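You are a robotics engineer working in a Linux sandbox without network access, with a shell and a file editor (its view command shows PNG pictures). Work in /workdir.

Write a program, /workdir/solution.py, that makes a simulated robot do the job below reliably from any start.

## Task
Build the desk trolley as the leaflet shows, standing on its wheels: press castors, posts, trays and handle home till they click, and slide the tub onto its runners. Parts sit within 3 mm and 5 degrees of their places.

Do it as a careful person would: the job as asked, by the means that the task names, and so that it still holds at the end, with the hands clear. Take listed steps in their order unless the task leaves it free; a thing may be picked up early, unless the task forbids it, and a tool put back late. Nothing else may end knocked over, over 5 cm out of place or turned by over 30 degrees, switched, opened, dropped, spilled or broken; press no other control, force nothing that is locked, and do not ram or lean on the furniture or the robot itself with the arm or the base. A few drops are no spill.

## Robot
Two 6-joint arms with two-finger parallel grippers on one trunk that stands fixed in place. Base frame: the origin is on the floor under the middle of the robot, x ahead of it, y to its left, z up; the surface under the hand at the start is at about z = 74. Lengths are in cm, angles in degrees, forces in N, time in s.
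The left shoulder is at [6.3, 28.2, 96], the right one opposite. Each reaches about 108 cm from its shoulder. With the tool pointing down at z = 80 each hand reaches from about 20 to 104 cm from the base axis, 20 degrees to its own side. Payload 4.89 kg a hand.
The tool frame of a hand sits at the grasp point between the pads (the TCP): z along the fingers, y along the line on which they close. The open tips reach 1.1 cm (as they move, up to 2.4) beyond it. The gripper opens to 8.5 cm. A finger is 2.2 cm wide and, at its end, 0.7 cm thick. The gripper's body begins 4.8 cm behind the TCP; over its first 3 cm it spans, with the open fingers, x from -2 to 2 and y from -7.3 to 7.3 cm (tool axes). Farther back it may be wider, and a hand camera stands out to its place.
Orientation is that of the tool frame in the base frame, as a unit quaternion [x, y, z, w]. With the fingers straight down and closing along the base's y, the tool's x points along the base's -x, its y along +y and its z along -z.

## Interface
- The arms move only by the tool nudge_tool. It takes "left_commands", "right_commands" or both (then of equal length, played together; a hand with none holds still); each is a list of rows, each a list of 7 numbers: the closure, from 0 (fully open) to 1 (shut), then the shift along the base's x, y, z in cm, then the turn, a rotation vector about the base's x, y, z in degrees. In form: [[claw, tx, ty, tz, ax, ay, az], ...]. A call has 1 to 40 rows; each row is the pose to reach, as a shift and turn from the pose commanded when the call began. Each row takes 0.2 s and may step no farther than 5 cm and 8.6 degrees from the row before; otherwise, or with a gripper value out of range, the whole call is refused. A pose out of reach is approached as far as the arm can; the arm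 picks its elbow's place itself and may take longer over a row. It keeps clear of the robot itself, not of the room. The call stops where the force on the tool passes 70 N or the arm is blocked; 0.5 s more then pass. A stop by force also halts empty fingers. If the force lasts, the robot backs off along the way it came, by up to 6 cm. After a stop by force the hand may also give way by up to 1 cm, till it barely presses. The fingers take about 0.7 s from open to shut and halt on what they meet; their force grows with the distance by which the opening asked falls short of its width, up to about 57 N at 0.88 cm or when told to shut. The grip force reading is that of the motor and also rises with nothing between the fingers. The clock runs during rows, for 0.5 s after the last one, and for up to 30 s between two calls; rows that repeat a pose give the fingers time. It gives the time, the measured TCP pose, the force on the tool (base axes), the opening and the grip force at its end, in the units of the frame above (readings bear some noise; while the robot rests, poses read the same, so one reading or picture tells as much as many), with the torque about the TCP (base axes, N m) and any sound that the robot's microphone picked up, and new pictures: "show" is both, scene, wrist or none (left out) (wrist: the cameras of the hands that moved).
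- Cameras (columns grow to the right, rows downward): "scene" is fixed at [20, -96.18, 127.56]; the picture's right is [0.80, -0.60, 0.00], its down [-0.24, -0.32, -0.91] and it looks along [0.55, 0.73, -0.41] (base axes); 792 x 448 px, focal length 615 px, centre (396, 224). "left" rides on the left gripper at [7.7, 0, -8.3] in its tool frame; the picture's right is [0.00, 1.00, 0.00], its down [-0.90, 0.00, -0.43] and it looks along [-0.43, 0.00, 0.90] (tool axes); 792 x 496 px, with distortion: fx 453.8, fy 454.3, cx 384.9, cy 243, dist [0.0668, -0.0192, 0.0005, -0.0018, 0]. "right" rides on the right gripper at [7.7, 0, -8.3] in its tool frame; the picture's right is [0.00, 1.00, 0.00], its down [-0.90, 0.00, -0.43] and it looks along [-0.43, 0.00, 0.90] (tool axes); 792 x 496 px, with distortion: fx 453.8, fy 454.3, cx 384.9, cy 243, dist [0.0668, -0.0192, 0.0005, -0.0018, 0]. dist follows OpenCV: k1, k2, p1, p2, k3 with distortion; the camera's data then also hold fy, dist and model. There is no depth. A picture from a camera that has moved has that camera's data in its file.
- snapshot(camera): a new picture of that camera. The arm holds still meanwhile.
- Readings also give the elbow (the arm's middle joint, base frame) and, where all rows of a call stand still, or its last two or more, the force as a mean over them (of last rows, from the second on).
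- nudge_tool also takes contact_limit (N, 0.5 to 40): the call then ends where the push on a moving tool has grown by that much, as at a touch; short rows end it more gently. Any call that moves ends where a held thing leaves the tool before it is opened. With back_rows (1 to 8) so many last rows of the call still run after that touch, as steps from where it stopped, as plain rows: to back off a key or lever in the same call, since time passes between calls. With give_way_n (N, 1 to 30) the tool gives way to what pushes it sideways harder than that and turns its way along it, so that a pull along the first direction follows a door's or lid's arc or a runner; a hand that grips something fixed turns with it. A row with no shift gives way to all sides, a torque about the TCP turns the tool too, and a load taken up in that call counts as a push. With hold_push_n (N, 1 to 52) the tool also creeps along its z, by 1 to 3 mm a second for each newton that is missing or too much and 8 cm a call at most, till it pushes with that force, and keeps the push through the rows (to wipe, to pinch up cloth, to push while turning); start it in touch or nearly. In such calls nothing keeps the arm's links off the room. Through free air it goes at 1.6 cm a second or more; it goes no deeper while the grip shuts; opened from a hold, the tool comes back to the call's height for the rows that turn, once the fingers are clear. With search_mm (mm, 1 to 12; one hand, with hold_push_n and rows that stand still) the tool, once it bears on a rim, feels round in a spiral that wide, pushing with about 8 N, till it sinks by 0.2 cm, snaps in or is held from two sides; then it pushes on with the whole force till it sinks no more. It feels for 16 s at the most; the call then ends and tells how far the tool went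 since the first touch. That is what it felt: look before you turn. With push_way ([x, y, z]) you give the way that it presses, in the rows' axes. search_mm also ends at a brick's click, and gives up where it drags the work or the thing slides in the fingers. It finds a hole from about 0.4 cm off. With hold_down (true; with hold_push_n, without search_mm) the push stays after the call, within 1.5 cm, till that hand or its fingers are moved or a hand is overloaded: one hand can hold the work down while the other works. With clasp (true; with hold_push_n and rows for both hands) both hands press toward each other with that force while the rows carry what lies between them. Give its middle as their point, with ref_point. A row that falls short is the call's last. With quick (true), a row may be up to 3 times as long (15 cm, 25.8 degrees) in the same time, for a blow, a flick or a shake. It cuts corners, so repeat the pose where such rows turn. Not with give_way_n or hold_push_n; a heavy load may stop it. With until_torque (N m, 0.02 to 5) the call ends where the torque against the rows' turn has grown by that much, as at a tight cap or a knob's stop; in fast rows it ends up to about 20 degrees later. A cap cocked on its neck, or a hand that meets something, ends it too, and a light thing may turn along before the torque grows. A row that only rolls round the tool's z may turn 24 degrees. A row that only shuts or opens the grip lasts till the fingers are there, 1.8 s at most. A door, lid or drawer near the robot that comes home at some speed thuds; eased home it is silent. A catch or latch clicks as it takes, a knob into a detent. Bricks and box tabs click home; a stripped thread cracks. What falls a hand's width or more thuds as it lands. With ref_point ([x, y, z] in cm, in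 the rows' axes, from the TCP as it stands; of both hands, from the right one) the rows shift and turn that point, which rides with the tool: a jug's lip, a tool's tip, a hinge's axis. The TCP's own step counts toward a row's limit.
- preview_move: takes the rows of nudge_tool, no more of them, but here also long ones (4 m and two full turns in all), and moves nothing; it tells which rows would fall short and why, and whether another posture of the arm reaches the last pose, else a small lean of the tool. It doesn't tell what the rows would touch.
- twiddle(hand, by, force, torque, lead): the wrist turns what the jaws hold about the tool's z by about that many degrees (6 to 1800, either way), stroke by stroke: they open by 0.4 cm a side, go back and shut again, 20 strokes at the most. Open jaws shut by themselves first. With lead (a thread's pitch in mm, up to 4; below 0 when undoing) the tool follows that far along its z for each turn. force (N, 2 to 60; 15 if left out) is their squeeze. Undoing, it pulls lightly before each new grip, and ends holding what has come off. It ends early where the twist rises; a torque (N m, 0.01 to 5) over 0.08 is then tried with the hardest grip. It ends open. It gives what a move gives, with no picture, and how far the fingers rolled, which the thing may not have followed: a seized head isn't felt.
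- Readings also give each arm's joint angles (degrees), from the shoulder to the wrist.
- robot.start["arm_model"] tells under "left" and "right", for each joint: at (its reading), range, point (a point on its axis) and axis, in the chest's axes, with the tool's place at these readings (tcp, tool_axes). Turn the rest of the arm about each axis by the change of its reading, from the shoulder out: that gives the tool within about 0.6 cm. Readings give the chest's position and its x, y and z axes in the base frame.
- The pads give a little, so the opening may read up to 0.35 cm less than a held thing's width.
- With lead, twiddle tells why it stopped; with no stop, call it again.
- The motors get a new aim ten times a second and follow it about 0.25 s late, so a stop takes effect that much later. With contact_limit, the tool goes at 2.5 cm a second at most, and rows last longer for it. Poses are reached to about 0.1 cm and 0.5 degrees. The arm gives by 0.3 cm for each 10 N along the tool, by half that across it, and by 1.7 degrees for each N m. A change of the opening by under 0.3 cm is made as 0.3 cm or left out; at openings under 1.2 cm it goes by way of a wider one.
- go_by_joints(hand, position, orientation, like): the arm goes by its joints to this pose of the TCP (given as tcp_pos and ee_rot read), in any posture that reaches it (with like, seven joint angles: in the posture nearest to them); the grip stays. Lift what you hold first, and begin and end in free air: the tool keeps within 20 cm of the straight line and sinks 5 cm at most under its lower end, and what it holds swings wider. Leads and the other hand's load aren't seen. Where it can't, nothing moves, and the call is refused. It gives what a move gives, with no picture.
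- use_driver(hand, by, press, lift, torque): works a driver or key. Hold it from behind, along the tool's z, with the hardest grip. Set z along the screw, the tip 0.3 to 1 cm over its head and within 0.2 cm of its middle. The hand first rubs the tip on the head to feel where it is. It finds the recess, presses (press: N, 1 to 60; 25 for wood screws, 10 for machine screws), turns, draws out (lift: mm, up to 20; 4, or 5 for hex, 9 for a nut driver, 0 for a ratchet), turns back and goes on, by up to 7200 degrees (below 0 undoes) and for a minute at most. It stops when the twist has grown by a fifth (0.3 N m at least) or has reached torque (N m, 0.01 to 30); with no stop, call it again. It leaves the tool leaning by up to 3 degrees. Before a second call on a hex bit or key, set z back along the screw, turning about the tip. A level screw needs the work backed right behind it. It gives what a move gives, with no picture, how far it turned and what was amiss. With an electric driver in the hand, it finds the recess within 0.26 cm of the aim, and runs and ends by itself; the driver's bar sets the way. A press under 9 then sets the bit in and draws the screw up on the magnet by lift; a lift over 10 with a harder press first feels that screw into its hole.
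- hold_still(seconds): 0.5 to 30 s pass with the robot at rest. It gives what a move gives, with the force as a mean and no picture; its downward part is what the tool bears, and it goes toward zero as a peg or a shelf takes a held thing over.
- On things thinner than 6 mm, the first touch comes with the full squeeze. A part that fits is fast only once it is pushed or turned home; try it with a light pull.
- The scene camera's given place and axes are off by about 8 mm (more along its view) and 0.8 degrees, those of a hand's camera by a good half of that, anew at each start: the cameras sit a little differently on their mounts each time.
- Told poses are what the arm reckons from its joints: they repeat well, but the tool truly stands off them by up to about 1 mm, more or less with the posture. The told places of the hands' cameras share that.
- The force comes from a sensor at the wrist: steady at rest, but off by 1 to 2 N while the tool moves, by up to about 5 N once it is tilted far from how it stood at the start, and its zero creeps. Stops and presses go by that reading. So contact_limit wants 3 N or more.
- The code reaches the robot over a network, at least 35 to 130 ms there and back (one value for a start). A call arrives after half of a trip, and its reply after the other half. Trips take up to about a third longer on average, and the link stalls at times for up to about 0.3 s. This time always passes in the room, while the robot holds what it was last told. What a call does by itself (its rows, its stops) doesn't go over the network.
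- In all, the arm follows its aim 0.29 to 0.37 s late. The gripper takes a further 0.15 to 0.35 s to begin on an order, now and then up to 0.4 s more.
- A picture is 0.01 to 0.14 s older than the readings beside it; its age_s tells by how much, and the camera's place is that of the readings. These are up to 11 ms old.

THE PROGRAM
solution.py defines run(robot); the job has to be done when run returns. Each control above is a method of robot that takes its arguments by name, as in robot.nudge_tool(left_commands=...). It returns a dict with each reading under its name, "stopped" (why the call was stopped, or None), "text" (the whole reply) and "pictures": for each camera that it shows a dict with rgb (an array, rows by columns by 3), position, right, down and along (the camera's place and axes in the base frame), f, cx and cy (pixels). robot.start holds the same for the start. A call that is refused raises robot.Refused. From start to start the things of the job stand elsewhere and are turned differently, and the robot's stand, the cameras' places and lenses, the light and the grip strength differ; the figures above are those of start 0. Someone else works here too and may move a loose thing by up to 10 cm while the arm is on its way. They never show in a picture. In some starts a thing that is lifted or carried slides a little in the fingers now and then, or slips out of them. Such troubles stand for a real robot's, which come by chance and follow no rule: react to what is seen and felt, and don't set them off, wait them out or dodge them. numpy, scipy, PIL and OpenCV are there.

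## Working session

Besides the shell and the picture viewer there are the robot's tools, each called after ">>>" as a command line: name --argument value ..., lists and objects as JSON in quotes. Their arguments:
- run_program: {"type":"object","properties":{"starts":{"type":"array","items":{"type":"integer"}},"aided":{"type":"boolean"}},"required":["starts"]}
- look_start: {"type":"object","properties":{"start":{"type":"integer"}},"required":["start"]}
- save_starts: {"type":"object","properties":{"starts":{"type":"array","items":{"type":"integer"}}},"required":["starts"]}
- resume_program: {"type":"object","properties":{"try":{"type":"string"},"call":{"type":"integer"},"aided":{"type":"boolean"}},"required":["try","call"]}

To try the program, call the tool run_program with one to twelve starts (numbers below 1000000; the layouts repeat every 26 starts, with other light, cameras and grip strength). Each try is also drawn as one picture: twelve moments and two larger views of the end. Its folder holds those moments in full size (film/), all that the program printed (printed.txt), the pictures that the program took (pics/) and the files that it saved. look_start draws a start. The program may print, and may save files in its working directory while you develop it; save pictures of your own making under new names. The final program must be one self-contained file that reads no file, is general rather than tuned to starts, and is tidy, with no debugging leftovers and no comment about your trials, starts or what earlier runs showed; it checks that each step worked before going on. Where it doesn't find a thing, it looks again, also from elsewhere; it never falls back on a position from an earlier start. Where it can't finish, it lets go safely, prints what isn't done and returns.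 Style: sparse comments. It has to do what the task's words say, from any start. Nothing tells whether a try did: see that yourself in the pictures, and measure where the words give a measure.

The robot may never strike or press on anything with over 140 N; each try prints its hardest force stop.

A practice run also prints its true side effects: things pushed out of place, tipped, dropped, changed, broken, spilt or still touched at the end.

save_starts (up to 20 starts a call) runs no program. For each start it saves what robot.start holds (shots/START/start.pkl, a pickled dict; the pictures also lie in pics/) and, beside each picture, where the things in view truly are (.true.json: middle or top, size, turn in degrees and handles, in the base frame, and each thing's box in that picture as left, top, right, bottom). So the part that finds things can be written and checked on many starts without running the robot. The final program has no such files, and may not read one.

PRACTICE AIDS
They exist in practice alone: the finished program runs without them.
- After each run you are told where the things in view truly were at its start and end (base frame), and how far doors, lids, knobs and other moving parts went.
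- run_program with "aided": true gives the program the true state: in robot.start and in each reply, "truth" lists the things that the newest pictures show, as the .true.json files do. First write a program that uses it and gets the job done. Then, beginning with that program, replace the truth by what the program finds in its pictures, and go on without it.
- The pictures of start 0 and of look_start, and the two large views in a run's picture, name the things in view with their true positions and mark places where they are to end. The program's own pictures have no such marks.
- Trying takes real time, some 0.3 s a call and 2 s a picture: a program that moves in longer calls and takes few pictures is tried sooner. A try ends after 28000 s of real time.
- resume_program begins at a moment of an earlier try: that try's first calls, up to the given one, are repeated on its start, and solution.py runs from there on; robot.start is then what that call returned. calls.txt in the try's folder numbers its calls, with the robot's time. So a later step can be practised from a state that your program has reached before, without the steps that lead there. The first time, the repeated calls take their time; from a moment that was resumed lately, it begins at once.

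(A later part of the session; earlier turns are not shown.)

```bash
cd /workdir && cat src/a_geom.py src/b_shape.py src/c_kin.py
```

```text
"""Builds the desk trolley: castors, posts, shelf, posts, top, handle, tub."""
import collections
import contextlib
import copy
import functools
import itertools
import math

import cv2
import numpy as np
from scipy.ndimage import gaussian_filter
from scipy.spatial.transform import Rotation

HANDS = ("left", "right")
X, Y, Z = np.eye(3)
DOWN = np.diag([-1.0, 1.0, -1.0])
MIRROR = np.diag([1.0, -1.0, 1.0])
TABLE = 74.0


class Trouble(Exception):
    """A step could not be done."""


# ---------------------------------------------------------------- geometry

def unit(v):
    v = np.asarray(v, float)
    return v / np.maximum(np.linalg.norm(v, axis=-1, keepdims=True), 1e-12)


def turn(axis, degrees):
    return cv2.Rodrigues(unit(axis) * np.radians(degrees))[0]


def turn_vector(R):
    return np.degrees(Rotation.from_matrix(R).as_rotvec())


def angle(a, b):
    return np.degrees(np.arccos(np.clip(unit(a) @ unit(b), -1, 1)))


def heading(v):
    return np.degrees(np.arctan2(v[1], v[0]))


def wrap(degrees, period=360):
    return (degrees + period / 2) % period - period / 2


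def pose(R=None, p=(0, 0, 0)):
    T = np.eye(4)
    T[:3, 3] = p
    if R is not None:
        T[:3, :3] = R
    return T


def flat(x, y, z, yaw):
    return pose(turn(Z, yaw), (x, y, z))


def inv(T):
    return pose(T[:3, :3].T, -T[:3, :3].T @ T[:3, 3])


def apply(T, P):
    return np.asarray(P, float) @ T[:3, :3].T + T[:3, 3]


def shifted(T, d):
    return pose(T[:3, :3], T[:3, 3] + d)


def swung(T, R, about):
    return pose(R @ T[:3, :3], R @ (T[:3, 3] - about) + about)


def frame(z, y):
    """Axes with the given z, and y as near as can be to the given one."""
    z = unit(z)
    x = unit(np.cross(y, z))
    return np.column_stack([x, np.cross(z, x), z])


def across(axis):
    return frame(axis, X if abs(unit(axis)[0]) < 0.8 else Y)


def align(a, b):
    """The least turn that takes direction a to b."""
    axis = np.cross(unit(a), unit(b))
    return turn(axis if np.linalg.norm(axis) > 1e-9 else across(a)[:, 0], angle(a, b))


def apart(A, B):
    cos = (np.trace(A[:3, :3].T @ B[:3, :3]) - 1) / 2
    return np.linalg.norm(A[:3, 3] - B[:3, 3]), np.degrees(np.arccos(np.clip(cos, -1, 1)))



def straight(A, B, step):
    """Poses from after A up to B."""
    far, bent = apart(A, B)
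    swing = np.radians(turn_vector(B[:3, :3] @ A[:3, :3].T))
    n = int(max(1, np.ceil(far / step), np.ceil(bent / 3)))
    return [pose(cv2.Rodrigues(t * swing)[0] @ A[:3, :3], A[:3, 3] + t * (B[:3, 3] - A[:3, 3])) for t in np.arange(1, n + 1) / n]

# ---------------------------------------------------------------- shapes

def portions(counts):
    """For items cut into so many pieces: each piece's item, and its middle from 0 to 1."""
    counts = counts.astype(int)
    k = np.repeat(np.arange(len(counts)), counts)
    return k, ((np.arange(len(k)) - (np.cumsum(counts) - counts)[k] + 0.5) / counts[k])[:, None]


class Shape:
    """A union of boxes and rods, with the edges that a camera sees of it."""

    def __init__(self):
        self.boxes, self.rods, self.lines, self.rings, self.tubes = [], [], [], [], []

    def box(self, lo, hi, edges=1.0):
        lo, hi = np.minimum(lo, hi).astype(float), np.maximum(lo, hi).astype(float)
        self.boxes.append(((lo + hi) / 2, (hi - lo) / 2))
        corners = np.array(list(itertools.product(*zip(lo, hi))))
        if edges:
            for i, j in itertools.combinations(range(8), 2):
                if i ^ j in (1, 2, 4):
                    self.line(corners[i], corners[j], edges)
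        return self

    def rod(self, a, b, r, edges=1.0, caps=(1.0, 1.0), r_end=None):
        a, b = np.array(a, float), np.array(b, float)
        r_end = r if r_end is None else r_end
        self.rods.append((a, b, min(r, r_end)))
        if edges:
            self.tubes.append((a, b, r, r_end, edges))
        for centre, radius, weight in ((a, r, caps[0]), (b, r_end, caps[1])):
            if weight:
                self.ring(centre, b - a, radius, weight)
        return self

    def rounded(self, a, b, inward, r, weight=0.2):
        """An edge from a to b that is rounded off; inward is the sum of its faces' inward normals."""
        self.tubes.append((a + r * inward, b + r * inward, r, r, 1.0))
        return self.line(a + 0.3 * r * inward, b + 0.3 * r * inward, weight)

    def line(self, a, b, weight=1.0):
        self.lines.append((np.array(a, float), np.array(b, float), weight))
        return self

    def ring(self, centre, axis, r, weight=1.0):
        self.rings.append((np.array(centre, float), across(axis), r, weight))
        return self

    def add(self, other, by):
        self.boxes += [(centre + by, half) for centre, half in other.boxes]
        self.rings += [(centre + by, *rest) for centre, *rest in other.rings]
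        for kind in ("rods", "lines", "tubes"):
            getattr(self, kind).extend((a + by, b + by, *rest) for a, b, *rest in getattr(other, kind))
        return self

    def bounds(self, R=np.eye(3)):
        ends = [R @ centre + k * np.abs(R) @ half for centre, half in self.boxes for k in (-1, 1)]
        for a, b, r in self.rods:
            ends += [R @ p + k * r * np.sqrt(1.0001 - (R @ unit(b - a)) ** 2) for p in (a, b) for k in (-1, 1)]
        return np.min(ends, 0), np.max(ends, 0)

    def balls(self, least=0.3):
        """Rows of x, y, z, radius that together fill the shape."""
        found = []
        for centre, half in self.boxes:
            r = max(half.min(), least)
            inner = np.maximum(half - r, 0)
            grid = [np.linspace(-h, h, 1 + int(np.ceil(1.3 * h / r))) for h in inner]
            found += [(*(centre + p), r) for p in itertools.product(*grid)]
        for a, b, r in self.rods:
            length = np.linalg.norm(b - a)
            inner = max(length / 2 - 0.7 * r, 0)
            found += [(*((a + b) / 2 + t * unit(b - a)), r) for t in np.linspace(-inner, inner, 1 + int(np.ceil(2 * inner / r)))]
        return np.array(found)

    def edges(self, eye, step):
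        """Points, tangents and weights of the edges that are in sight from eye."""
        found = []
        lines = [np.array(k) for k in zip(*self.lines)] or [np.zeros((0, 3)), np.zeros((0, 3)), np.zeros(0)]
        if self.tubes:
            a, b, ra, rb, weight = (np.array(k) for k in zip(*self.tubes))
            axis = unit(b - a)
            up = ((eye - a) * axis).sum(1)
            off = eye - a - axis * up[:, None]
            cos = ((ra + (rb - ra) * up / np.linalg.norm(b - a, axis=1)) / (np.linalg.norm(off, axis=1) + 1e-9))[:, None]
            for side in (-1, 1):
                n = unit(off) * cos + side * np.cross(axis, unit(off)) * np.sqrt(np.maximum(1 - cos * cos, 0))
                new = a + ra[:, None] * n, b + rb[:, None] * n, weight
                lines = [np.concatenate([old, k[np.abs(cos[:, 0]) < 0.95]]) for old, k in zip(lines, new)]
        a, b, weight = lines
        k, t = portions(np.maximum(1, np.linalg.norm(b - a, axis=1) / step))
        found.append((a[k] + (b - a)[k] * t, unit(b - a)[k], weight[k]))
        if self.rings:
            centre, R, r, weight = (np.array(k) for k in zip(*self.rings))
            k, t = portions(np.maximum(14, 2 * np.pi * r / step))
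            cos, sin = np.cos(2 * np.pi * t), np.sin(2 * np.pi * t)
            found.append((centre[k] + r[k, None] * (cos * R[k, :, 0] + sin * R[k, :, 1]),
                          cos * R[k, :, 1] - sin * R[k, :, 0], weight[k]))
        P, along, weight = (np.concatenate(k) for k in zip(*found))
        seen = ~self.hides(eye, P + 0.04 * unit(eye - P), -0.02)
        return P[seen], along[seen], weight[seen]

    def hides(self, eye, P, grow=0.0):
        """Whether the shape lies between eye and each point."""
        D = np.ascontiguousarray((P - eye).T) + 1e-9
        hit = np.zeros(len(P), bool)
        for centre, half in self.boxes:
            t0, t1 = (centre - half - grow - eye)[:, None] / D, (centre + half + grow - eye)[:, None] / D
            enter, leave = np.minimum(t0, t1).max(0), np.maximum(t0, t1).min(0)
            hit |= (enter < leave) & (enter < 1) & (leave > 0)
        squares = (D * D).sum(0)
        for a, b, r in self.rods:
            length, o = math.dist(a, b), eye - a
            axis = (b - a) / length
            da, oa = axis @ D + 1e-12, o @ axis
            A, B = squares - da * da + 1e-9, o @ D - oa * da
            disc = B * B - A * (o @ o - oa * oa - (r + grow) ** 2)
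            near = np.nonzero(disc > 0)[0]
            if len(near):
                A, B, da, root = A[near], B[near], da[near], np.sqrt(disc[near])
                t0, t1 = (-grow - oa) / da, (length + grow - oa) / da
                enter = np.maximum((-B - root) / A, np.minimum(t0, t1))
                leave = np.minimum((-B + root) / A, np.maximum(t0, t1))
                hit[near] |= (enter < leave) & (enter < 1) & (leave > 0)
        return hit

    def distance(self, P):
        """Signed distance of each point from the shape."""
        best = np.full(len(P), np.inf)
        parts = [np.abs(P - centre) - half for centre, half in self.boxes]
        for a, b, r in self.rods:
            length, axis = np.linalg.norm(b - a), unit(b - a)
            h = (P - a) @ axis
            radial = np.linalg.norm(P - a - h[:, None] * axis, axis=1)
            parts.append(np.column_stack([radial - r, np.abs(h - length / 2) - length / 2]))
        for q in parts:
            best = np.minimum(best, np.linalg.norm(np.maximum(q, 0), axis=1) + np.minimum(q.max(1), 0))
        return best

# ---------------------------------------------------------------- the arms' joints

SHOULDER = np.array([6.0, -42.0, 96.0])
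UPPER_ARM, FOREARM, WRIST_SIDE, WRIST_LINK, TOOL_LENGTH = 42.5, 39.2, 13.4, 10.0, 24.2
JOINT_LOW = np.array([-165, -90, 14, -61, 12, -171.0])
JOINT_HIGH = np.array([165, 107, 159, 269, 165, 171.0])
LENS = pose(turn(Y, -25.4) @ turn(Z, 90), (7.68, 0, -8.29))


def mirrored(side, T):
    """The left arm is the right one's mirror image."""
    M = pose(MIRROR)
    return M @ T @ M if side > 0 else np.asarray(T)


def turns(k, degrees):
    c, s = np.cos(np.radians(degrees)), np.sin(np.radians(degrees))
    R = np.tile(np.eye(3), (len(c), 1, 1))
    i, j = (k + 1) % 3, (k + 2) % 3
    R[:, i, i], R[:, i, j], R[:, j, i], R[:, j, j] = c, -s, s, c
    return R


def joints(side, poses):
    """Joint angles for tool poses; a pose out of reach gives the stretched arm."""
    T = mirrored(side, np.asarray(poses))
    w = T[:, :3, 3] - TOOL_LENGTH * T[:, :3, 2] - SHOULDER
    rho = np.maximum(np.hypot(w[:, 0], w[:, 1]), WRIST_SIDE + 0.1)
    pan = np.degrees(np.arctan2(w[:, 1], w[:, 0]) - np.arcsin(WRIST_SIDE / rho))
    M = turns(2, -pan) @ T[:, :3, :3] @ DOWN
    pitch = np.arctan2(M[:, 0, 2], M[:, 2, 2])
    r = np.sqrt(rho ** 2 - WRIST_SIDE ** 2) - WRIST_LINK * np.cos(pitch)
    z = w[:, 2] + WRIST_LINK * np.sin(pitch)
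    elbow = np.arccos(np.clip((r * r + z * z - UPPER_ARM ** 2 - FOREARM ** 2) / (2 * UPPER_ARM * FOREARM), -1, 1))
    lift = np.arctan2(r, z) - np.arctan2(FOREARM * np.sin(elbow), UPPER_ARM + FOREARM * np.cos(elbow))
    rest = [lift, elbow, lift + elbow - pitch, np.arccos(np.clip(-M[:, 1, 2], -1, 1)),
            -np.arctan2(M[:, 1, 0], M[:, 1, 1])]
    return np.column_stack([pan, np.degrees(rest).T])


def leeway(q):
    """Degrees to the nearest joint limit; below 0 where the pose can't be had."""
    return np.minimum(q - JOINT_LOW, JOINT_HIGH - q).min(-1)


def skeleton(side, q):
    """Tool poses, and the corners of the arm from the shoulder to the wrist, for joint angles."""
    a, b = np.radians(q[:, 1]), np.radians(q[:, 1] + q[:, 2])
    pan, pitch = turns(2, q[:, 0]), turns(1, q[:, 1] + q[:, 2] - q[:, 3])
    elbow = UPPER_ARM * np.column_stack([np.sin(a), 0 * a, np.cos(a)])
    end = elbow + FOREARM * np.column_stack([np.sin(b), 0 * b, np.cos(b)])
    side_step = WRIST_SIDE * Y
    points = np.stack([0 * elbow + side_step, elbow + side_step, elbow, end, end + side_step,
                       end + side_step + WRIST_LINK * pitch[:, :, 0]], 1)
    points = points @ pan.transpose(0, 2, 1) + SHOULDER
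    T = np.tile(np.eye(4), (len(q), 1, 1))
    T[:, :3, :3] = pan @ pitch @ turns(0, 90 - q[:, 4]) @ DOWN @ turns(2, q[:, 5])
    T[:, :3, 3] = points[:, -1] + TOOL_LENGTH * T[:, :3, 2]
    return mirrored(side, T), points * (1, -side, 1)


def course(side, A, B, step):
    """Poses on a straight line from A to B, turning the way that the joints allow."""
    qa, qb = joints(side, [A, B])
    far, bent = apart(A, B)
    plain = bent < 25 and abs(qb[5] - qa[5]) < 120
    n = int(max(1, np.ceil(far / step), np.ceil(bent / 6.5)))
    while True:
        t = np.linspace(0, 1, n + 1)[:, None]
        T = skeleton(side, qa + (qb - qa) * t)[0]
        if plain:
            T[:, :3, :3] = Rotation.from_rotvec(t * np.radians(turn_vector(B[:3, :3] @ A[:3, :3].T))).as_matrix() @ A[:3, :3]
        T[:, :3, 3] = A[:3, 3] + (B[:3, 3] - A[:3, 3]) * t
        T[0], T[-1] = A, B
        worst = max(apart(*pair)[1] for pair in zip(T, T[1:]))
        if worst < 7:
            return T[1:]
        n = int(np.ceil(n * worst / 6.5))


def leaning(yaw, lean=0.0):
    """Tool axes with the fingers down, then leant toward yaw; the camera is on the other side."""
    return turn(Z, yaw) @ turn(Y, -lean) @ DOWN


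def sighting(point, distance, yaw, pitch, roll=0.0):
    """The tool pose whose camera has the point in view, clear of the fingers."""
    axes = turn(Z, yaw) @ turn(Y, -pitch) @ turn(Z, roll)
    R = axes @ turn(Y, 25.4 - 5) @ DOWN
    return pose(R, point + axes[:, 2] * distance - R @ LENS[:3, 3])
```

```bash
cd /workdir && cat src/d_vision.py src/e_parts.py
```

```text
# ---------------------------------------------------------------- pictures

OTHER, BLUE, CREAM, WOOD, BLACK, GREY, HIDDEN = range(7)


class Camera:
    """What is known of one hand camera: its error on the mount, and its colour cast."""

    def __init__(self):
        self.error = np.eye(4)
        self.cast = None


def told_pose(picture):
    U, _, Vt = np.linalg.svd(np.column_stack([picture[k] for k in ("right", "down", "along")]))
    return pose(U @ Vt, picture["position"])


class View:
    """One picture, with what hides parts of it as (shape, pose) pairs."""

    def __init__(self, picture, camera, screens=()):
        self.camera, self.screens = camera, list(screens)
        self.told = told_pose(picture)
        self.f = np.array([picture["f"], picture.get("fy", picture["f"])])
        self.centre = np.array([picture["cx"], picture["cy"]])
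        self.dist = np.array(picture.get("dist", np.zeros(5)), float)
        rgb = np.asarray(picture["rgb"], np.float32)
        self.size = np.array(rgb.shape[1::-1])
        self.image = cv2.GaussianBlur(rgb, (0, 0), 0.7)
        self.label = self._classify(cv2.GaussianBlur(rgb, (0, 0), 1.0))
        self._masks, self._shown = {}, (None, None)

    def _classify(self, rgb):
        r, g, b = np.moveaxis(np.log(rgb + 4), 2, 0)
        warm, green, light = r - b, g - (r + b) / 2, rgb.mean(2)
        table = (warm < -0.35) & (np.abs(green) < 0.18) & (light > 35)
        if table.mean() > 0.08:
            self.camera.cast = np.median(warm[table]) + 0.63, np.median(green[table]) - 0.04
        cast = self.camera.cast or (0.0, 0.0)
        warm, green = warm - cast[0], green - cast[1]
        level = np.median(light[table]) if table.mean() > 0.08 else np.percentile(light, 60)
        label = np.full(light.shape, OTHER, np.uint8)
        plain = np.abs(green - 0.05) < 0.2
        label[plain & (np.abs(warm) < 0.33)] = GREY
        label[plain & (warm < -0.3)] = BLUE
        label[(warm > 0.1) & (warm < 0.62) & (green > 0.19 * warm) & (green < 0.3)] = CREAM
        label[(warm > 0.42) & (green <= 0.19 * warm) & (green > -0.1)] = WOOD
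        label[(light < 0.62 * level) & (np.abs(warm + 0.02) < 0.26) & (np.abs(green) < 0.11)] = BLACK
        return label

    @property
    def T(self):
        return self.told @ self.camera.error

    @property
    def eye(self):
        return self.T[:3, 3]

    def mask(self, colours):
        if colours not in self._masks:
            self._masks[colours] = cv2.GaussianBlur(np.isin(self.label, colours).astype(np.float32), (0, 0), 1.2)
        return self._masks[colours]

    def project(self, P):
        back = inv(self.T).astype(P.dtype)
        x, y, depth = back[:3, :3] @ P.T + back[:3, 3:]
        depth = np.maximum(depth, 1e-3)
        x, y = (x / depth).clip(-1.5, 1.5), (y / depth).clip(-1.5, 1.5)
        r2 = x * x + y * y
        (k1, k2, p1, p2, k3), (fx, fy), (cx, cy) = self.dist.tolist(), self.f.tolist(), self.centre.tolist()
        near = np.minimum(r2, 1.6)
        gain = 1 + near * (k1 + near * (k2 + near * k3)) + 2 * p1 * y + 2 * p2 * x
        return np.column_stack([(x * gain + p2 * r2) * fx + cx, (y * gain + p1 * r2) * fy + cy])

    def rays(self, uv):
        K = np.array([[self.f[0], 0, self.centre[0]], [0, self.f[1], self.centre[1]], [0, 0, 1]])
        xy = cv2.undistortPoints(np.array(uv, float).reshape(-1, 1, 2), K, self.dist).reshape(-1, 2)
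        return np.column_stack([xy, np.ones(len(xy))]) @ self.T[:3, :3].T

    def on_plane(self, uv, z):
        d = self.rays(uv)
        return self.eye + d * ((z - self.eye[2]) / d[:, 2:])

    def within(self, uv, margin=3):
        u, v = uv.T
        return (u > margin) & (v > margin) & (u < self.size[0] - 1 - margin) & (v < self.size[1] - 1 - margin)

    def shown(self):
        """The labels, with the hands blanked out."""
        if self._shown[0] is not self.camera.error:
            w, h = self.size // 8
            ends = self.eye + 70 * self.rays(np.mgrid[:h, :w][::-1].reshape(2, -1).T * 8 + 3.5)
            hidden = np.zeros(len(ends), bool)
            for shape, T in self.screens:
                hidden |= shape.hides(apply(inv(T), self.eye), apply(inv(T), ends), 0.3)
            hidden = np.kron(hidden.reshape(h, w), np.ones((8, 8), bool))
            label = self.label.copy()
            label[:8 * h, :8 * w][hidden] = HIDDEN
            self._shown = self.camera.error, label
        return self._shown[1]

    def sees(self, P, others=()):
        seen = self.within(self.project(P))
        for shape, T in self.screens + list(others):
            back = inv(T)
            seen[seen] = ~shape.hides(apply(back, self.eye), apply(back, P[seen]))
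        return seen


def sample(image, uv):
    shape = uv.shape[:-1]
    uv = uv.reshape(-1, 2).astype(np.float32)
    uv = np.concatenate([uv, np.zeros((-len(uv) % 1000 or 1000 * (len(uv) == 0), 2), np.float32)])
    out = cv2.remap(image, uv.reshape(-1, 1000, 2), None, cv2.INTER_LINEAR, borderMode=cv2.BORDER_REPLICATE)
    return out.reshape(len(uv), -1)[:int(np.prod(shape))].reshape(shape + image.shape[2:])


def match_edges(view, shape, T, reach, colours=None, others=()):
    """Pairs the shape's edges with the picture's. With colours, only its outline against that mask."""
    eye = apply(inv(T), view.eye)
    P, along, weight = shape.edges(eye, max(0.12, np.linalg.norm(eye) / 90))
    seen = view.sees(apply(T, P), others)
    P, along, weight = P[seen], along[seen], weight[seen]
    side = unit(np.cross(along, P - eye))
    if colours:
        near = [shape.hides(eye, eye + 3 * (P + 0.12 * k * side - eye)) for k in (-1, 1)]
        side = side * np.where(near[0], 1, -1)[:, None]
        P, along, side, weight = (k[near[0] != near[1]] for k in (P, along, side, np.ones(len(P))))
    W = apply(T, P)
    uv = view.project(W)
    tangent = unit(view.project(apply(T, P + 0.01 * along)) - uv)
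    normal = tangent[:, ::-1] * (1, -1)
    normal *= np.where(((view.project(apply(T, P + 0.01 * side)) - uv) * normal).sum(1) < 0, -1, 1)[:, None]
    s = np.arange(-reach - 1.5, reach + 1.75, 0.5)
    spots = uv[:, None] + s[:, None] * normal[:, None]
    image = view.mask(colours) if colours else view.image
    profile = sum(sample(image, spots + k * tangent[:, None]) for k in (-1.3, 0, 1.3)) / 3
    slope = profile[:, :-4] - profile[:, 4:]
    if colours:
        slope = slope / 0.2
    else:
        slope = np.linalg.norm(slope, axis=2) / (4 + 0.03 * profile[:, 2:-2].mean(2))
    s = s[3:-3]
    before, peak, after = slope[:, :-2], slope[:, 1:-1], slope[:, 2:]
    score = np.where((peak >= before) & (peak > after) & (peak > 1), np.sqrt(np.clip(peak, 0, 8)), 0)
    best = (score * np.exp(-0.7 * (s / reach) ** 2)).argmax(1)
    pick = np.arange(len(P)), best
    found = score[pick] > 0
    offset = s[best] + 0.25 * (after - before)[pick] / np.maximum((2 * peak - before - after)[pick], 1e-6)
    strength = np.where(found, np.clip(peak[pick] / 3, 0, 1), 0)
    return P, normal, (uv * normal).sum(1) + np.where(found, offset, 0), weight, strength


class Fit:
    """A shape whose pose is sought. spread holds its leeway: shifts (cm), then turns (degrees), in axes."""

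    def __init__(self, shape, T, spread, colours=(CREAM,), axes=None, pivot=(0, 0, 0)):
        self.shape, self.T, self.colours, self.pivot = shape, T.copy(), colours, np.array(pivot, float)
        axes = np.eye(3) if axes is None else axes
        scale = np.concatenate([spread[:3], np.radians(spread[3:])])
        self.basis = np.kron(np.eye(2), axes) * scale
        self.gone = np.zeros(6)
        self.score, self.count, self.error = 0.0, 0, np.full(6, np.inf)

    def step(self, x):
        move = self.basis @ x
        self.T = shifted(swung(self.T, cv2.Rodrigues(move[3:])[0], apply(self.T, self.pivot)), move[:3])
        self.gone += x


COARSE = ((16, True), (10, True), (6, True), (4, False), (3, False), (2, False), (2, False))
NEAR = COARSE[1:]
FINE = COARSE[3:]


def adjust(views, fits, plan=COARSE, cameras=(), others=()):
    """Moves the fits, and the given cameras on their mounts, till the edges agree with the views."""
    bodies = list(fits) + list(cameras)
    n = 6 * len(bodies)
    for reach, outline in plan:
        pairs = []
        for view in views:
            for k, fit in enumerate(fits):
                if view in getattr(fit, "views", views):
                    rest = list(others) + [(f.shape, f.T) for f in fits if f is not fit and view in getattr(f, "views", views)]
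                    pairs.append((view, k) + match_edges(view, fit.shape, fit.T, reach,
                                                         fit.colours if outline else None, rest))
        for sweep in range(3):
            H = np.eye(n)
            g = -np.concatenate([b.gone for b in bodies])
            tally = np.zeros((len(fits), 2))
            for view, k, P, normal, target, weight, strength in pairs:
                fit, R = fits[k], view.T[:3, :3]
                W = apply(fit.T, P)
                miss = target - (view.project(W) * normal).sum(1)
                Q = (W - view.eye) @ R
                dQ = normal * view.f / Q[:, 2:]
                dQ = np.column_stack([dQ, -(dQ * Q[:, :2]).sum(1) / Q[:, 2]])
                dW = dQ @ R.T
                J = np.zeros((len(P), n))
                J[:, 6 * k:6 * k + 6] = np.hstack([dW, np.cross(W - apply(fit.T, fit.pivot), dW)]) @ fit.basis
                for j, mount in enumerate(cameras, len(fits)):
                    if mount.camera is view.camera:
                        J[:, 6 * j:6 * j + 6] = -np.hstack([dQ, np.cross(Q, dQ)]) @ mount.basis
                width = max(0.7, reach * 0.4 / (1 + 0.5 * sweep))
                w = weight * strength / (1 + (miss / width) ** 2) ** 2 / (2.0 * width) ** 2
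                H += J.T @ (J * w[:, None])
                g += J.T @ (w * miss)
                tally[k] += (weight * (strength > 0) * np.exp(-(miss / 1.5) ** 2)).sum(), weight.sum()
            x = np.linalg.solve(H, g)
            for j, body in enumerate(bodies):
                body.step(x[6 * j:6 * j + 6])
    spread = np.linalg.inv(H)
    for k, fit in enumerate(fits):
        fit.score, fit.count = tally[k, 0] / (tally[k, 1] + 5), tally[k, 0]
        fit.error = np.sqrt(np.diag(fit.basis @ spread[6 * k:6 * k + 6, 6 * k:6 * k + 6] @ fit.basis.T))
    return fits[0]


class Mount:
    """A camera's place on its mount, as something to adjust."""

    def __init__(self, camera, shifts=(0.6, 0.6, 1.0), degrees=0.7):
        self.camera = camera
        self.basis = np.diag([*shifts] + [np.radians(degrees)] * 3)
        self.gone = np.zeros(6)

    def step(self, x):
        move = self.basis @ x
        self.camera.error = self.camera.error @ pose(cv2.Rodrigues(move[3:])[0], move[:3])
        self.gone += x



def unpinned(views):
    """Mounts that let each view shift a little by itself, so that it tells only how things stand to each other."""
    for view in views:
        view.camera = copy.copy(view.camera)
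    return [Mount(view.camera, (0.2, 0.2, 0.2), 0.2) for view in views]
# ---------------------------------------------------------------- the parts

CORNERS = np.array([(9.2, 5.7, 0), (9.2, -5.7, 0), (-9.2, -5.7, 0), (-9.2, 5.7, 0)])
WALL_X, WALL_Y, WALL, RIM, FLOOR = 10.34, 6.85, 0.64, 2.6, 0.55
STUB, RUNNER = 1.32, 1.1
STEM, WHEEL, WHEEL_WIDTH = 1.1, 1.425, 2.68
AXLE = np.array([0.885, 0, 2.34])
POST, SPIGOT, TIER = 8.55, 1.15, 10.11
WHEELS_HIGH = STUB + AXLE[2] + WHEEL
BAR = np.array([2.37, 0, 4.71])
TUB_RIM, TUB_WALL, TUB_HANGS, TUB_SAG = 3.6, 5.82, 0.55, 3.0


def tray_shape(kind):
    """A tray, open side up, from the middle of its underside."""
    s = Shape().box((0.3 - WALL_X, 0.3 - WALL_Y, 0.03), (WALL_X - 0.3, WALL_Y - 0.3, FLOOR), 0)
    for k in (-1, 1):
        for out, far, along in ((k * X, WALL_X, 4.15 * Y), (k * Y, WALL_Y, 7.65 * X)):
            foot, top = far * out, (RIM - 0.03) * Z
            s.box(foot + 0.03 * (Z - out) - 1.08 * along, foot - (WALL - 0.03) * out + top - 0.03 * Z + 1.08 * along, 0)
            for edge, inward in ((foot, Z - out), (foot + top, -Z - out), (foot + top - WALL * out, out - Z)):
                s.rounded(edge - along, edge + along, inward, 0.12)
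            s.line(foot - WALL * out + FLOOR * Z - along, foot - WALL * out + FLOOR * Z + along, 0.2)
        if kind == "top":
            s.box((k * 7.1, -6.2, 0), (k * 6.8, 6.2, -RUNNER), 0.5)
            s.box((k * 6.8, -6.2, -0.8), (k * 5.98, 6.2, -RUNNER), 0.5)
    for c in CORNERS:
        s.rod(c, c + RIM * Z, 1.43, caps=(0, 0)).ring(c, Z, 1.42).ring(c + RIM * Z, Z, 1.41)
        if kind != "top" or c[0] > 0:
            s.ring(c + RIM * Z, Z, 0.8, 3)
        if kind == "base":
            s.rod(c, c - STUB * Z, 0.82, caps=(0.3, 1)).ring(c - STUB * Z, Z, 0.384, 3)
        else:
            s.ring(c, Z, 1.0, 2)
    return s


@functools.cache
def castor_shape():
    """From the seat of its collar, with the stem toward -z."""
    s = Shape().rod(-STEM * Z, 0 * Z, 0.38, caps=(1, 0)).rod(0 * Z, 0.34 * Z, 0.735)
    s.rod(0.34 * Z, 1.3 * Z, 0.69, caps=(0, 0), r_end=0.6)
    s.rod(AXLE - 1.33 * Y, AXLE + 1.33 * Y, WHEEL, caps=(1.5, 1.5))
    s.rod((0.92, -1.32, 2.22), (0.92, 1.32, 2.22), 1.52, caps=(0.3, 0.3))
    return s.ring(AXLE - 1.33 * Y, Y, 0.956, 2).ring(AXLE + 1.33 * Y, Y, 0.956, 2)


@functools.cache
def post_shape():
    """From its shoulder, with the spigot toward -z."""
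    s = Shape().rod(0 * Z, POST * Z, 1.01, caps=(1, 0)).rod(-SPIGOT * Z, 0 * Z, 0.8, caps=(1, 0))
    return s.ring(POST * Z, Z, 0.98).ring(POST * Z, Z, 0.8, 2)


def about_axle(degrees):
    return swung(np.eye(4), turn(Y, degrees), AXLE)


LEG = np.array([(0, 5.7, 1.1), (0, 5.7, 2.19), (1.41, 5.7, 3.99), (2.13, 5.26, 4.53), (2.37, 4.44, 4.71)])


@functools.cache
def handle_shape():
    """From between the seats of its collars, with the pegs toward -z, leaning toward +x."""
    s = Shape().rod(LEG[-1], LEG[-1] @ MIRROR, 0.8, caps=(0, 0))
    for leg in (LEG, LEG @ MIRROR):
        seat = leg[0] * (1, 1, 0)
        s.rod(seat, leg[0], 1.02, caps=(1, 0.5)).rod(seat - 1.13 * Z, seat, 0.8, caps=(1, 0))
        for a, b in zip(leg, leg[1:]):
            s.rod(a, b, 0.8, caps=(0, 0))
    return s


@functools.cache
def tub_shape():
    """From the middle of its underside; the flanges toward +-x ride on the runners."""
    s, under = Shape().box((-5.5, -5.4, 0.03), (5.5, 5.4, 0.85), 0), TUB_RIM - 0.22
    for k in (-1, 1):
        s.box((k * 6.61, -6.2, under), (k * 5.69, 6.2, TUB_RIM), 0).box((-6.61, k * 6.2, under), (6.61, k * 5.67, TUB_RIM), 0)
        s.box((k * 5.88, -4.7, 0.4), (k * 5.6, 4.7, under), 0).box((-4.8, k * 5.8, 0.4), (4.8, k * 5.55, under), 0)
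        for x, y, z in ((6.61, 6.2, TUB_RIM), (6.61, 6.2, under), (5.69, 5.67, TUB_RIM)):
            s.line((k * x, -y, z), (k * x, y, z)).line((-x, k * y, z), (x, k * y, z))
        s.rounded(k * 5.9 * X - 4.7 * Y, k * 5.9 * X + 4.7 * Y, Z - k * X, 0.4, 0)
        s.rounded(k * TUB_WALL * Y - 4.8 * X, k * TUB_WALL * Y + 4.8 * X, Z - k * Y, 0.4, 0)
        for corner in np.array([(4.8 * k, -4.72, 0), (4.8 * k, 4.72, 0)]):
            s.rod(corner + 0.4 * Z, corner + 3 * Z, 1.1, caps=(0, 0))
            s.box(corner - 1.15 * np.sign(corner) + 0.3 * Z, corner + 0.72 * np.sign(corner) + 3.05 * Z, 0)
    return s


def fingertip(width):
    """How far the tips reach beyond the TCP at this opening."""
    return 2.35 - 5.7 * (1 - np.sqrt(1 - (max(width / 2 - 0.55, 0) / 5.7) ** 2))


@functools.cache
def hand_shape(width, camera=True):
    s, tip, gap = Shape(), fingertip(width), width / 2
    for k in (-1, 1):
        s.box((-1.1, k * gap, tip - 3.75), (1.1, k * (gap + 0.7), tip))
        s.box((-0.7, k * (gap + 0.5), tip - 3.75), (0.7, k * (gap + 1.35), tip - 0.6))
        s.box((-1.4, k * (gap + 0.1), tip - 5.6), (1.4, k * (gap + 2.8), tip - 3.7))
        s.rod((0, k * (gap + 2.0), tip - 4.8), (0, k * (4.9 + 0.08 * width), -7.2 - 0.25 * width), 1.2)
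        s.rod((0, k * (gap + 0.9), tip - 5.0), (0, k * 1.3, -8), 1.1)
    s.box((-2, -4.2, -10.5), (2, 4.2, -4.9)).rod(-22 * Z, -10 * Z, 4.0).box((-5.4, -1.7, -12), (-2.9, 1.7, -8.2))
    if camera:
        s.box((6.0, -1.9, -11.7), (10.1, 1.9, -7.8)).rod((3.5, 0, -12.3), (7.5, 0, -10.3), 0.9)
    return s


@functools.cache
def filling(shape, least):
    return shape.balls(least)


class Thing:
    def __init__(self, name, shape, T=None, colours=(CREAM,)):
        self.name, self.T, self.colours = name, T, colours
        self.reshape(shape)

    def reshape(self, shape):
        self.shape, self.bounds = shape, shape.bounds()
        self.crate = Shape().box(*self.bounds, 0)

    @property
    def balls(self):
        return filling(self.shape, 0.5)

    @property
    def core(self):
        return filling(self.shape, 0.8)[:, :3]

    @property
    def body(self):
        return self.shape, self.T

    @property
    def middle(self):
        return apply(self.T, (self.bounds[0] + self.bounds[1]) / 2)

    def corners(self, grow=0.0):
        return apply(self.T, list(itertools.product(*zip(self.bounds[0] - grow, self.bounds[1] + grow))))

    def fit(self, spread, **more):
        return Fit(self.shape, self.T, spread, self.colours, **more)

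    def distance(self, P, within=np.inf):
        """Signed distances; those beyond within are only bounded from below."""
        P = apply(inv(self.T), P)
        d = np.maximum(self.bounds[0] - P, P - self.bounds[1]).max(-1)
        near = d < within
        if near.any():
            d[near] = self.shape.distance(P[near])
        return d
```

```bash
cd /workdir && cat src/f_robot.py
```

```text
# ---------------------------------------------------------------- moving

OPEN = 8.5
LINK_RADII = np.array([8.9, 5.7, 6.7, 5.7, 5.4])
LINK, ALONG = portions(np.array([5, 1, 7, 3, 3]))
ALONG = ALONG + 0.5 / np.bincount(LINK)[LINK, None]
LINK_BALLS = np.eye(6)[LINK] * (1 - ALONG) + np.eye(6)[LINK + 1] * ALONG


def backed(T, by):
    return shifted(T, -by * T[:3, 2])


def nearest(P, r, things, care):
    """For each set of balls, its least distance from the things, up to care."""
    lo, hi = (P - r[:, None]).min(1), (P + r[:, None]).max(1)
    least = np.full(len(P), float(care))
    for thing in things:
        corners = thing.corners()
        near = ((lo < corners.max(0) + care) & (hi > corners.min(0) - care)).all(1)
        if near.any():
            least[near] = np.minimum(least[near], (thing.distance(P[near], r + care) - r).min(1))
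    return least


def room_for(thing, poses, things, care=3.0):
    poses = np.asarray(poses)
    P = thing.balls[:, :3] @ poses[:, :3, :3].transpose(0, 2, 1) + poses[:, None, :3, 3]
    return nearest(P, thing.balls[:, 3], [other for other in things if other is not thing], care)


class Arm:
    def __init__(self, name):
        self.name, self.side = name, 1 if name == "left" else -1
        self.camera = Camera()
        self.claw, self.aim, self.short = 0.0, None, False
        self.grasp = self.load = self.hold = self.lay = None
        self.held_width = self.swing = 0.0

    def read(self, reply):
        get = lambda key: reply[self.name + "_" + key]
        self.T = pose(Rotation.from_quat(get("ee_rot")).as_matrix(), get("tcp_pos"))
        self.force, self.width = np.array(get("ft_force")), float(get("grip_width"))
        if self.load:
            self.load.T = self.T @ self.hold

    @property
    def gap(self):
        return round(max(self.width, 0.0), 1)

    @property
    def shoulder(self):
        return SHOULDER * (1, -self.side, 1)

    def bearing(self, point):
        return heading(point - self.shoulder)

    def reaches(self, poses):
        return leeway(joints(self.side, poses)) >= 0

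    def strain(self, poses):
        """A cost that grows toward the joint limits, and is infinite at them."""
        spare = leeway(joints(self.side, poses))
        return np.where(spare > 2, np.maximum(1 - spare / 15, 0) ** 2, np.inf)

    def things(self, T=None, width=None):
        """The hand and the links as things in the other arm's way."""
        T = self.T if T is None else T
        points = skeleton(self.side, joints(self.side, [T]))[1][0]
        links = Shape()
        for a, b, r in zip(points, points[1:], LINK_RADII):
            links.rod(a - 0.85 * r * unit(b - a), b + 0.85 * r * unit(b - a), r)
        return [Thing("hand", hand_shape(self.gap if width is None else width), T), Thing("links", links, np.eye(4))]


class Mover:
    """The two arms among the things on the table."""

    def __init__(self, robot):
        self.robot = robot
        self.left, self.right = self.arms = [Arm(name) for name in HANDS]
        self.things = []
        self.snapped = False
        self.random = np.random.default_rng(1)
        self.read(robot.start)
        for arm in self.arms:
            arm.aim = arm.T

    def other(self, arm):
        return self.right if arm is self.left else self.left

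    def read(self, reply):
        for arm in self.arms:
            arm.read(reply)
        self.snapped |= any(line.startswith("heard") and ("snap" in line or "click" in line)
                            for line in reply["text"].split("\n"))
        for arm in self.arms:
            if arm.load and arm.width < 0.6 * arm.held_width:
                name, arm.load = arm.load.name, None
                raise Trouble(f"the {name} slipped out of the fingers")

    def pause(self):
        self.read(self.robot.hold_still(seconds=0.5))

    def look(self, arm):
        picture = self.robot.snapshot(camera=arm.name)["pictures"][arm.name]
        screens = [(hand_shape(arm.gap, False), arm.T)] + [thing.body for thing in self.other(arm).things()]
        return View(picture, arm.camera, screens)

    def follow(self, arm, poses, **options):
        """Runs through the poses; gives the reason if it was stopped."""
        poses = list(poses)
        while poses:
            rows = []
            for T in poses[:40]:
                row = np.concatenate([[arm.claw], T[:3, 3] - arm.aim[:3, 3], turn_vector(T[:3, :3] @ arm.aim[:3, :3].T)])
                if rows and (np.linalg.norm(row[4:] - rows[-1][4:]) > 8.4 or np.linalg.norm(row[4:]) > 150):
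                    break
                rows.append(row)
            try:
                reply = self.robot.nudge_tool(**{arm.name + "_commands": np.array(rows).tolist()}, **options)
            except self.robot.Refused as refusal:
                raise Trouble(f"a move was refused: {refusal}")
            aim, poses = poses[len(rows) - 1], poses[len(rows):]
            arm.read(reply)
            arm.short = "out of reach" in reply["text"] and max(apart(arm.T, aim)) > 0.8
            stopped = reply["stopped"] or arm.short and "out of reach"
            arm.aim = arm.T if stopped else aim
            self.read(reply)
            if stopped:
                return stopped

    def slide(self, arm, T, step=3.0, touch=None):
        """Straight to T. With touch, only till the push has grown by so much; tells whether it got there."""
        options = {"contact_limit": touch} if touch else {}
        for _ in range(3):
            stopped = self.follow(arm, [*course(arm.side, arm.aim, T, step), T], **options)
            if not stopped or "left the tool" not in stopped:
                break
        return not stopped

    def shift(self, arm, by, step=3.0, touch=None):
        return self.slide(arm, shifted(arm.aim, by), step, touch)

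    def settle(self, arm, goal, touch=None):
        """In free air: to goal as the joints read it. Tells whether the hand is there."""
        for _ in range(3):
            far, bent = apart(arm.T, goal)
            arm.aim = arm.T
            if far < 0.04 and bent < 0.2:
                return True
            if not self.slide(arm, goal, 1.5, touch if far > 0.3 else None):
                return False
        far, bent = apart(arm.T, goal)
        return far < 0.2 and bent < 1.0

    def relax(self, arm):
        """Takes the push off without moving."""
        self.slide(arm, arm.T)

    def spread(self, arm, width):
        claw = float(np.clip(1 - width / OPEN, 0, 1))
        if claw != arm.claw:
            arm.claw = claw
            for _ in range(4):
                before = arm.width
                self.follow(arm, [arm.aim] * 3)
                if abs(arm.width - before) < 0.05 or abs(arm.width - width) < 0.15:
                    break

    def around(self, arm, skip=()):
        """The things in an arm's way; skip may name the other arm too."""
        other = self.other(arm)
        return [thing for thing in self.things if thing not in skip] + ([] if other in skip else other.things())

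    def clearance(self, arm, poses, things=None, width=None, care=3.0):
        """How near the arm comes to the things, for each pose; -99 where it can't be had. With no width: as it is now."""
        poses, things = np.asarray(poses), self.around(arm) if things is None else things
        q = joints(arm.side, poses)
        corners = skeleton(arm.side, q)[1]
        good = (leeway(q) >= 0) & (np.hypot(corners[:, -1, 0], corners[:, -1, 1]) > 28)
        result = np.full(len(poses), -99.0)
        balls = filling(hand_shape(arm.gap if width is None else width), 0.3)
        if arm.load and width is None:
            balls = np.vstack([balls, np.column_stack([apply(arm.hold, arm.load.balls[:, :3]), arm.load.balls[:, 3]])])
        if good.any():
            P = balls[:, :3] @ poses[good, :3, :3].transpose(0, 2, 1) + poses[good, None, :3, 3]
            P = np.concatenate([P, LINK_BALLS @ corners[good]], 1)
            r = np.concatenate([balls[:, 3], LINK_RADII[LINK]])
            result[good] = nearest(P, r, [thing for thing in things if thing is not arm.load], care)
        return result

    def drawn_in(self, arm, T):
        """The pose moved toward the shoulder till it is in reach."""
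        toward = unit((arm.shoulder - T[:3, 3]) * (1, 1, 0))
        poses = [shifted(T, toward * d) for d in range(0, 40, 2)]
        return poses[int(np.argmax(arm.reaches(poses)))]

    def routes(self, arm, A, B):
        yield [B]
        high = max(A[2, 3], B[2, 3])
        for rise in (0, 4, 8, 13, 19, 26, 34):
            up, over = (self.drawn_in(arm, shifted(T, (high + rise - T[2, 3]) * Z)) for T in (A, B))
            yield [up, over, B]
        middle = course(arm.side, A, B, 4.0)
        back = [shifted(backed(T, 5), 5 * Z) for T in (A, B)]
        for k in range(120):
            via = shifted(middle[self.random.integers(len(middle))], self.random.uniform((-30, -20, -5), (10, 20, 25)))
            yield [back[0], via, back[1], B] if k % 2 else [via, B]

    def route(self, arm, goal, things):
        """Stops on a way to goal that keeps well off the things, and the poses along it."""
        start = arm.aim
        ends = self.clearance(arm, [start, goal], things)
        best = -np.inf, None, None
        for stops in self.routes(arm, start, goal) if ends[1] >= 0 else ():
            stops = [b for a, b in zip([start] + stops, stops) if max(apart(a, b)) > 0.01 or b is goal]
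            path = np.concatenate([course(arm.side, a, b, 2.0) for a, b in zip([start] + stops, stops)])
            q = joints(arm.side, [start, *path])
            if np.abs(np.diff(q, axis=0)).max() > 25 or leeway(q).min() < min(leeway(q)[0], 0) - 2:
                continue
            near = [np.linalg.norm(path[:, :3, 3] - T[:3, 3], axis=1) for T in (start, goal)]
            wanted = np.minimum(2.0, np.minimum(*(np.clip(c, -1, 2) - 0.25 + 0.12 * d for c, d in zip(ends, near))))
            room = self.clearance(arm, path, things)
            room[room < -90] = 2.0
            if (room - wanted).min() > best[0] and room.min() > min(ends[0] - 0.1, 0.3):
                best = (room - wanted).min(), stops, path
            if best[0] >= 0:
                break
        return best[1:]

    def travel(self, arm, goal, make_way=True):
        """To goal through free air; an idle other arm goes out of the way first."""
        other = self.other(arm)
        if make_way and not other.grasp:
            path = self.route(arm, goal, self.around(arm, [other]))[1]
            if path is not None and np.abs(self.clearance(arm, path, other.things(), care=4)).min() < 3:
                self.park(other)
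        for last in (False, True):
            stops = self.route(arm, goal, self.around(arm))[0]
            if stops and all(self.slide(arm, T, 3.0 if arm.load else 4.5) for T in stops):
                break
            if stops and not arm.short:
                raise Trouble("the arm met something on its way")
            if last or other.grasp or not make_way:
                raise Trouble("there is no free way for the arm")
            self.park(other)
        if apart(arm.T, goal)[0] > 0.2 or apart(arm.T, goal)[1] > 0.7:
            self.pause()
        arm.aim = arm.T

    def park(self, arm):
        for z in (104, 112, 120):
            T = pose(leaning(-10 * arm.side, 10), (46, 46 * arm.side, z))
            if self.clearance(arm, [T])[0] > 2:
                return self.travel(arm, T, False) if apart(arm.T, T)[0] > 1 else None
```

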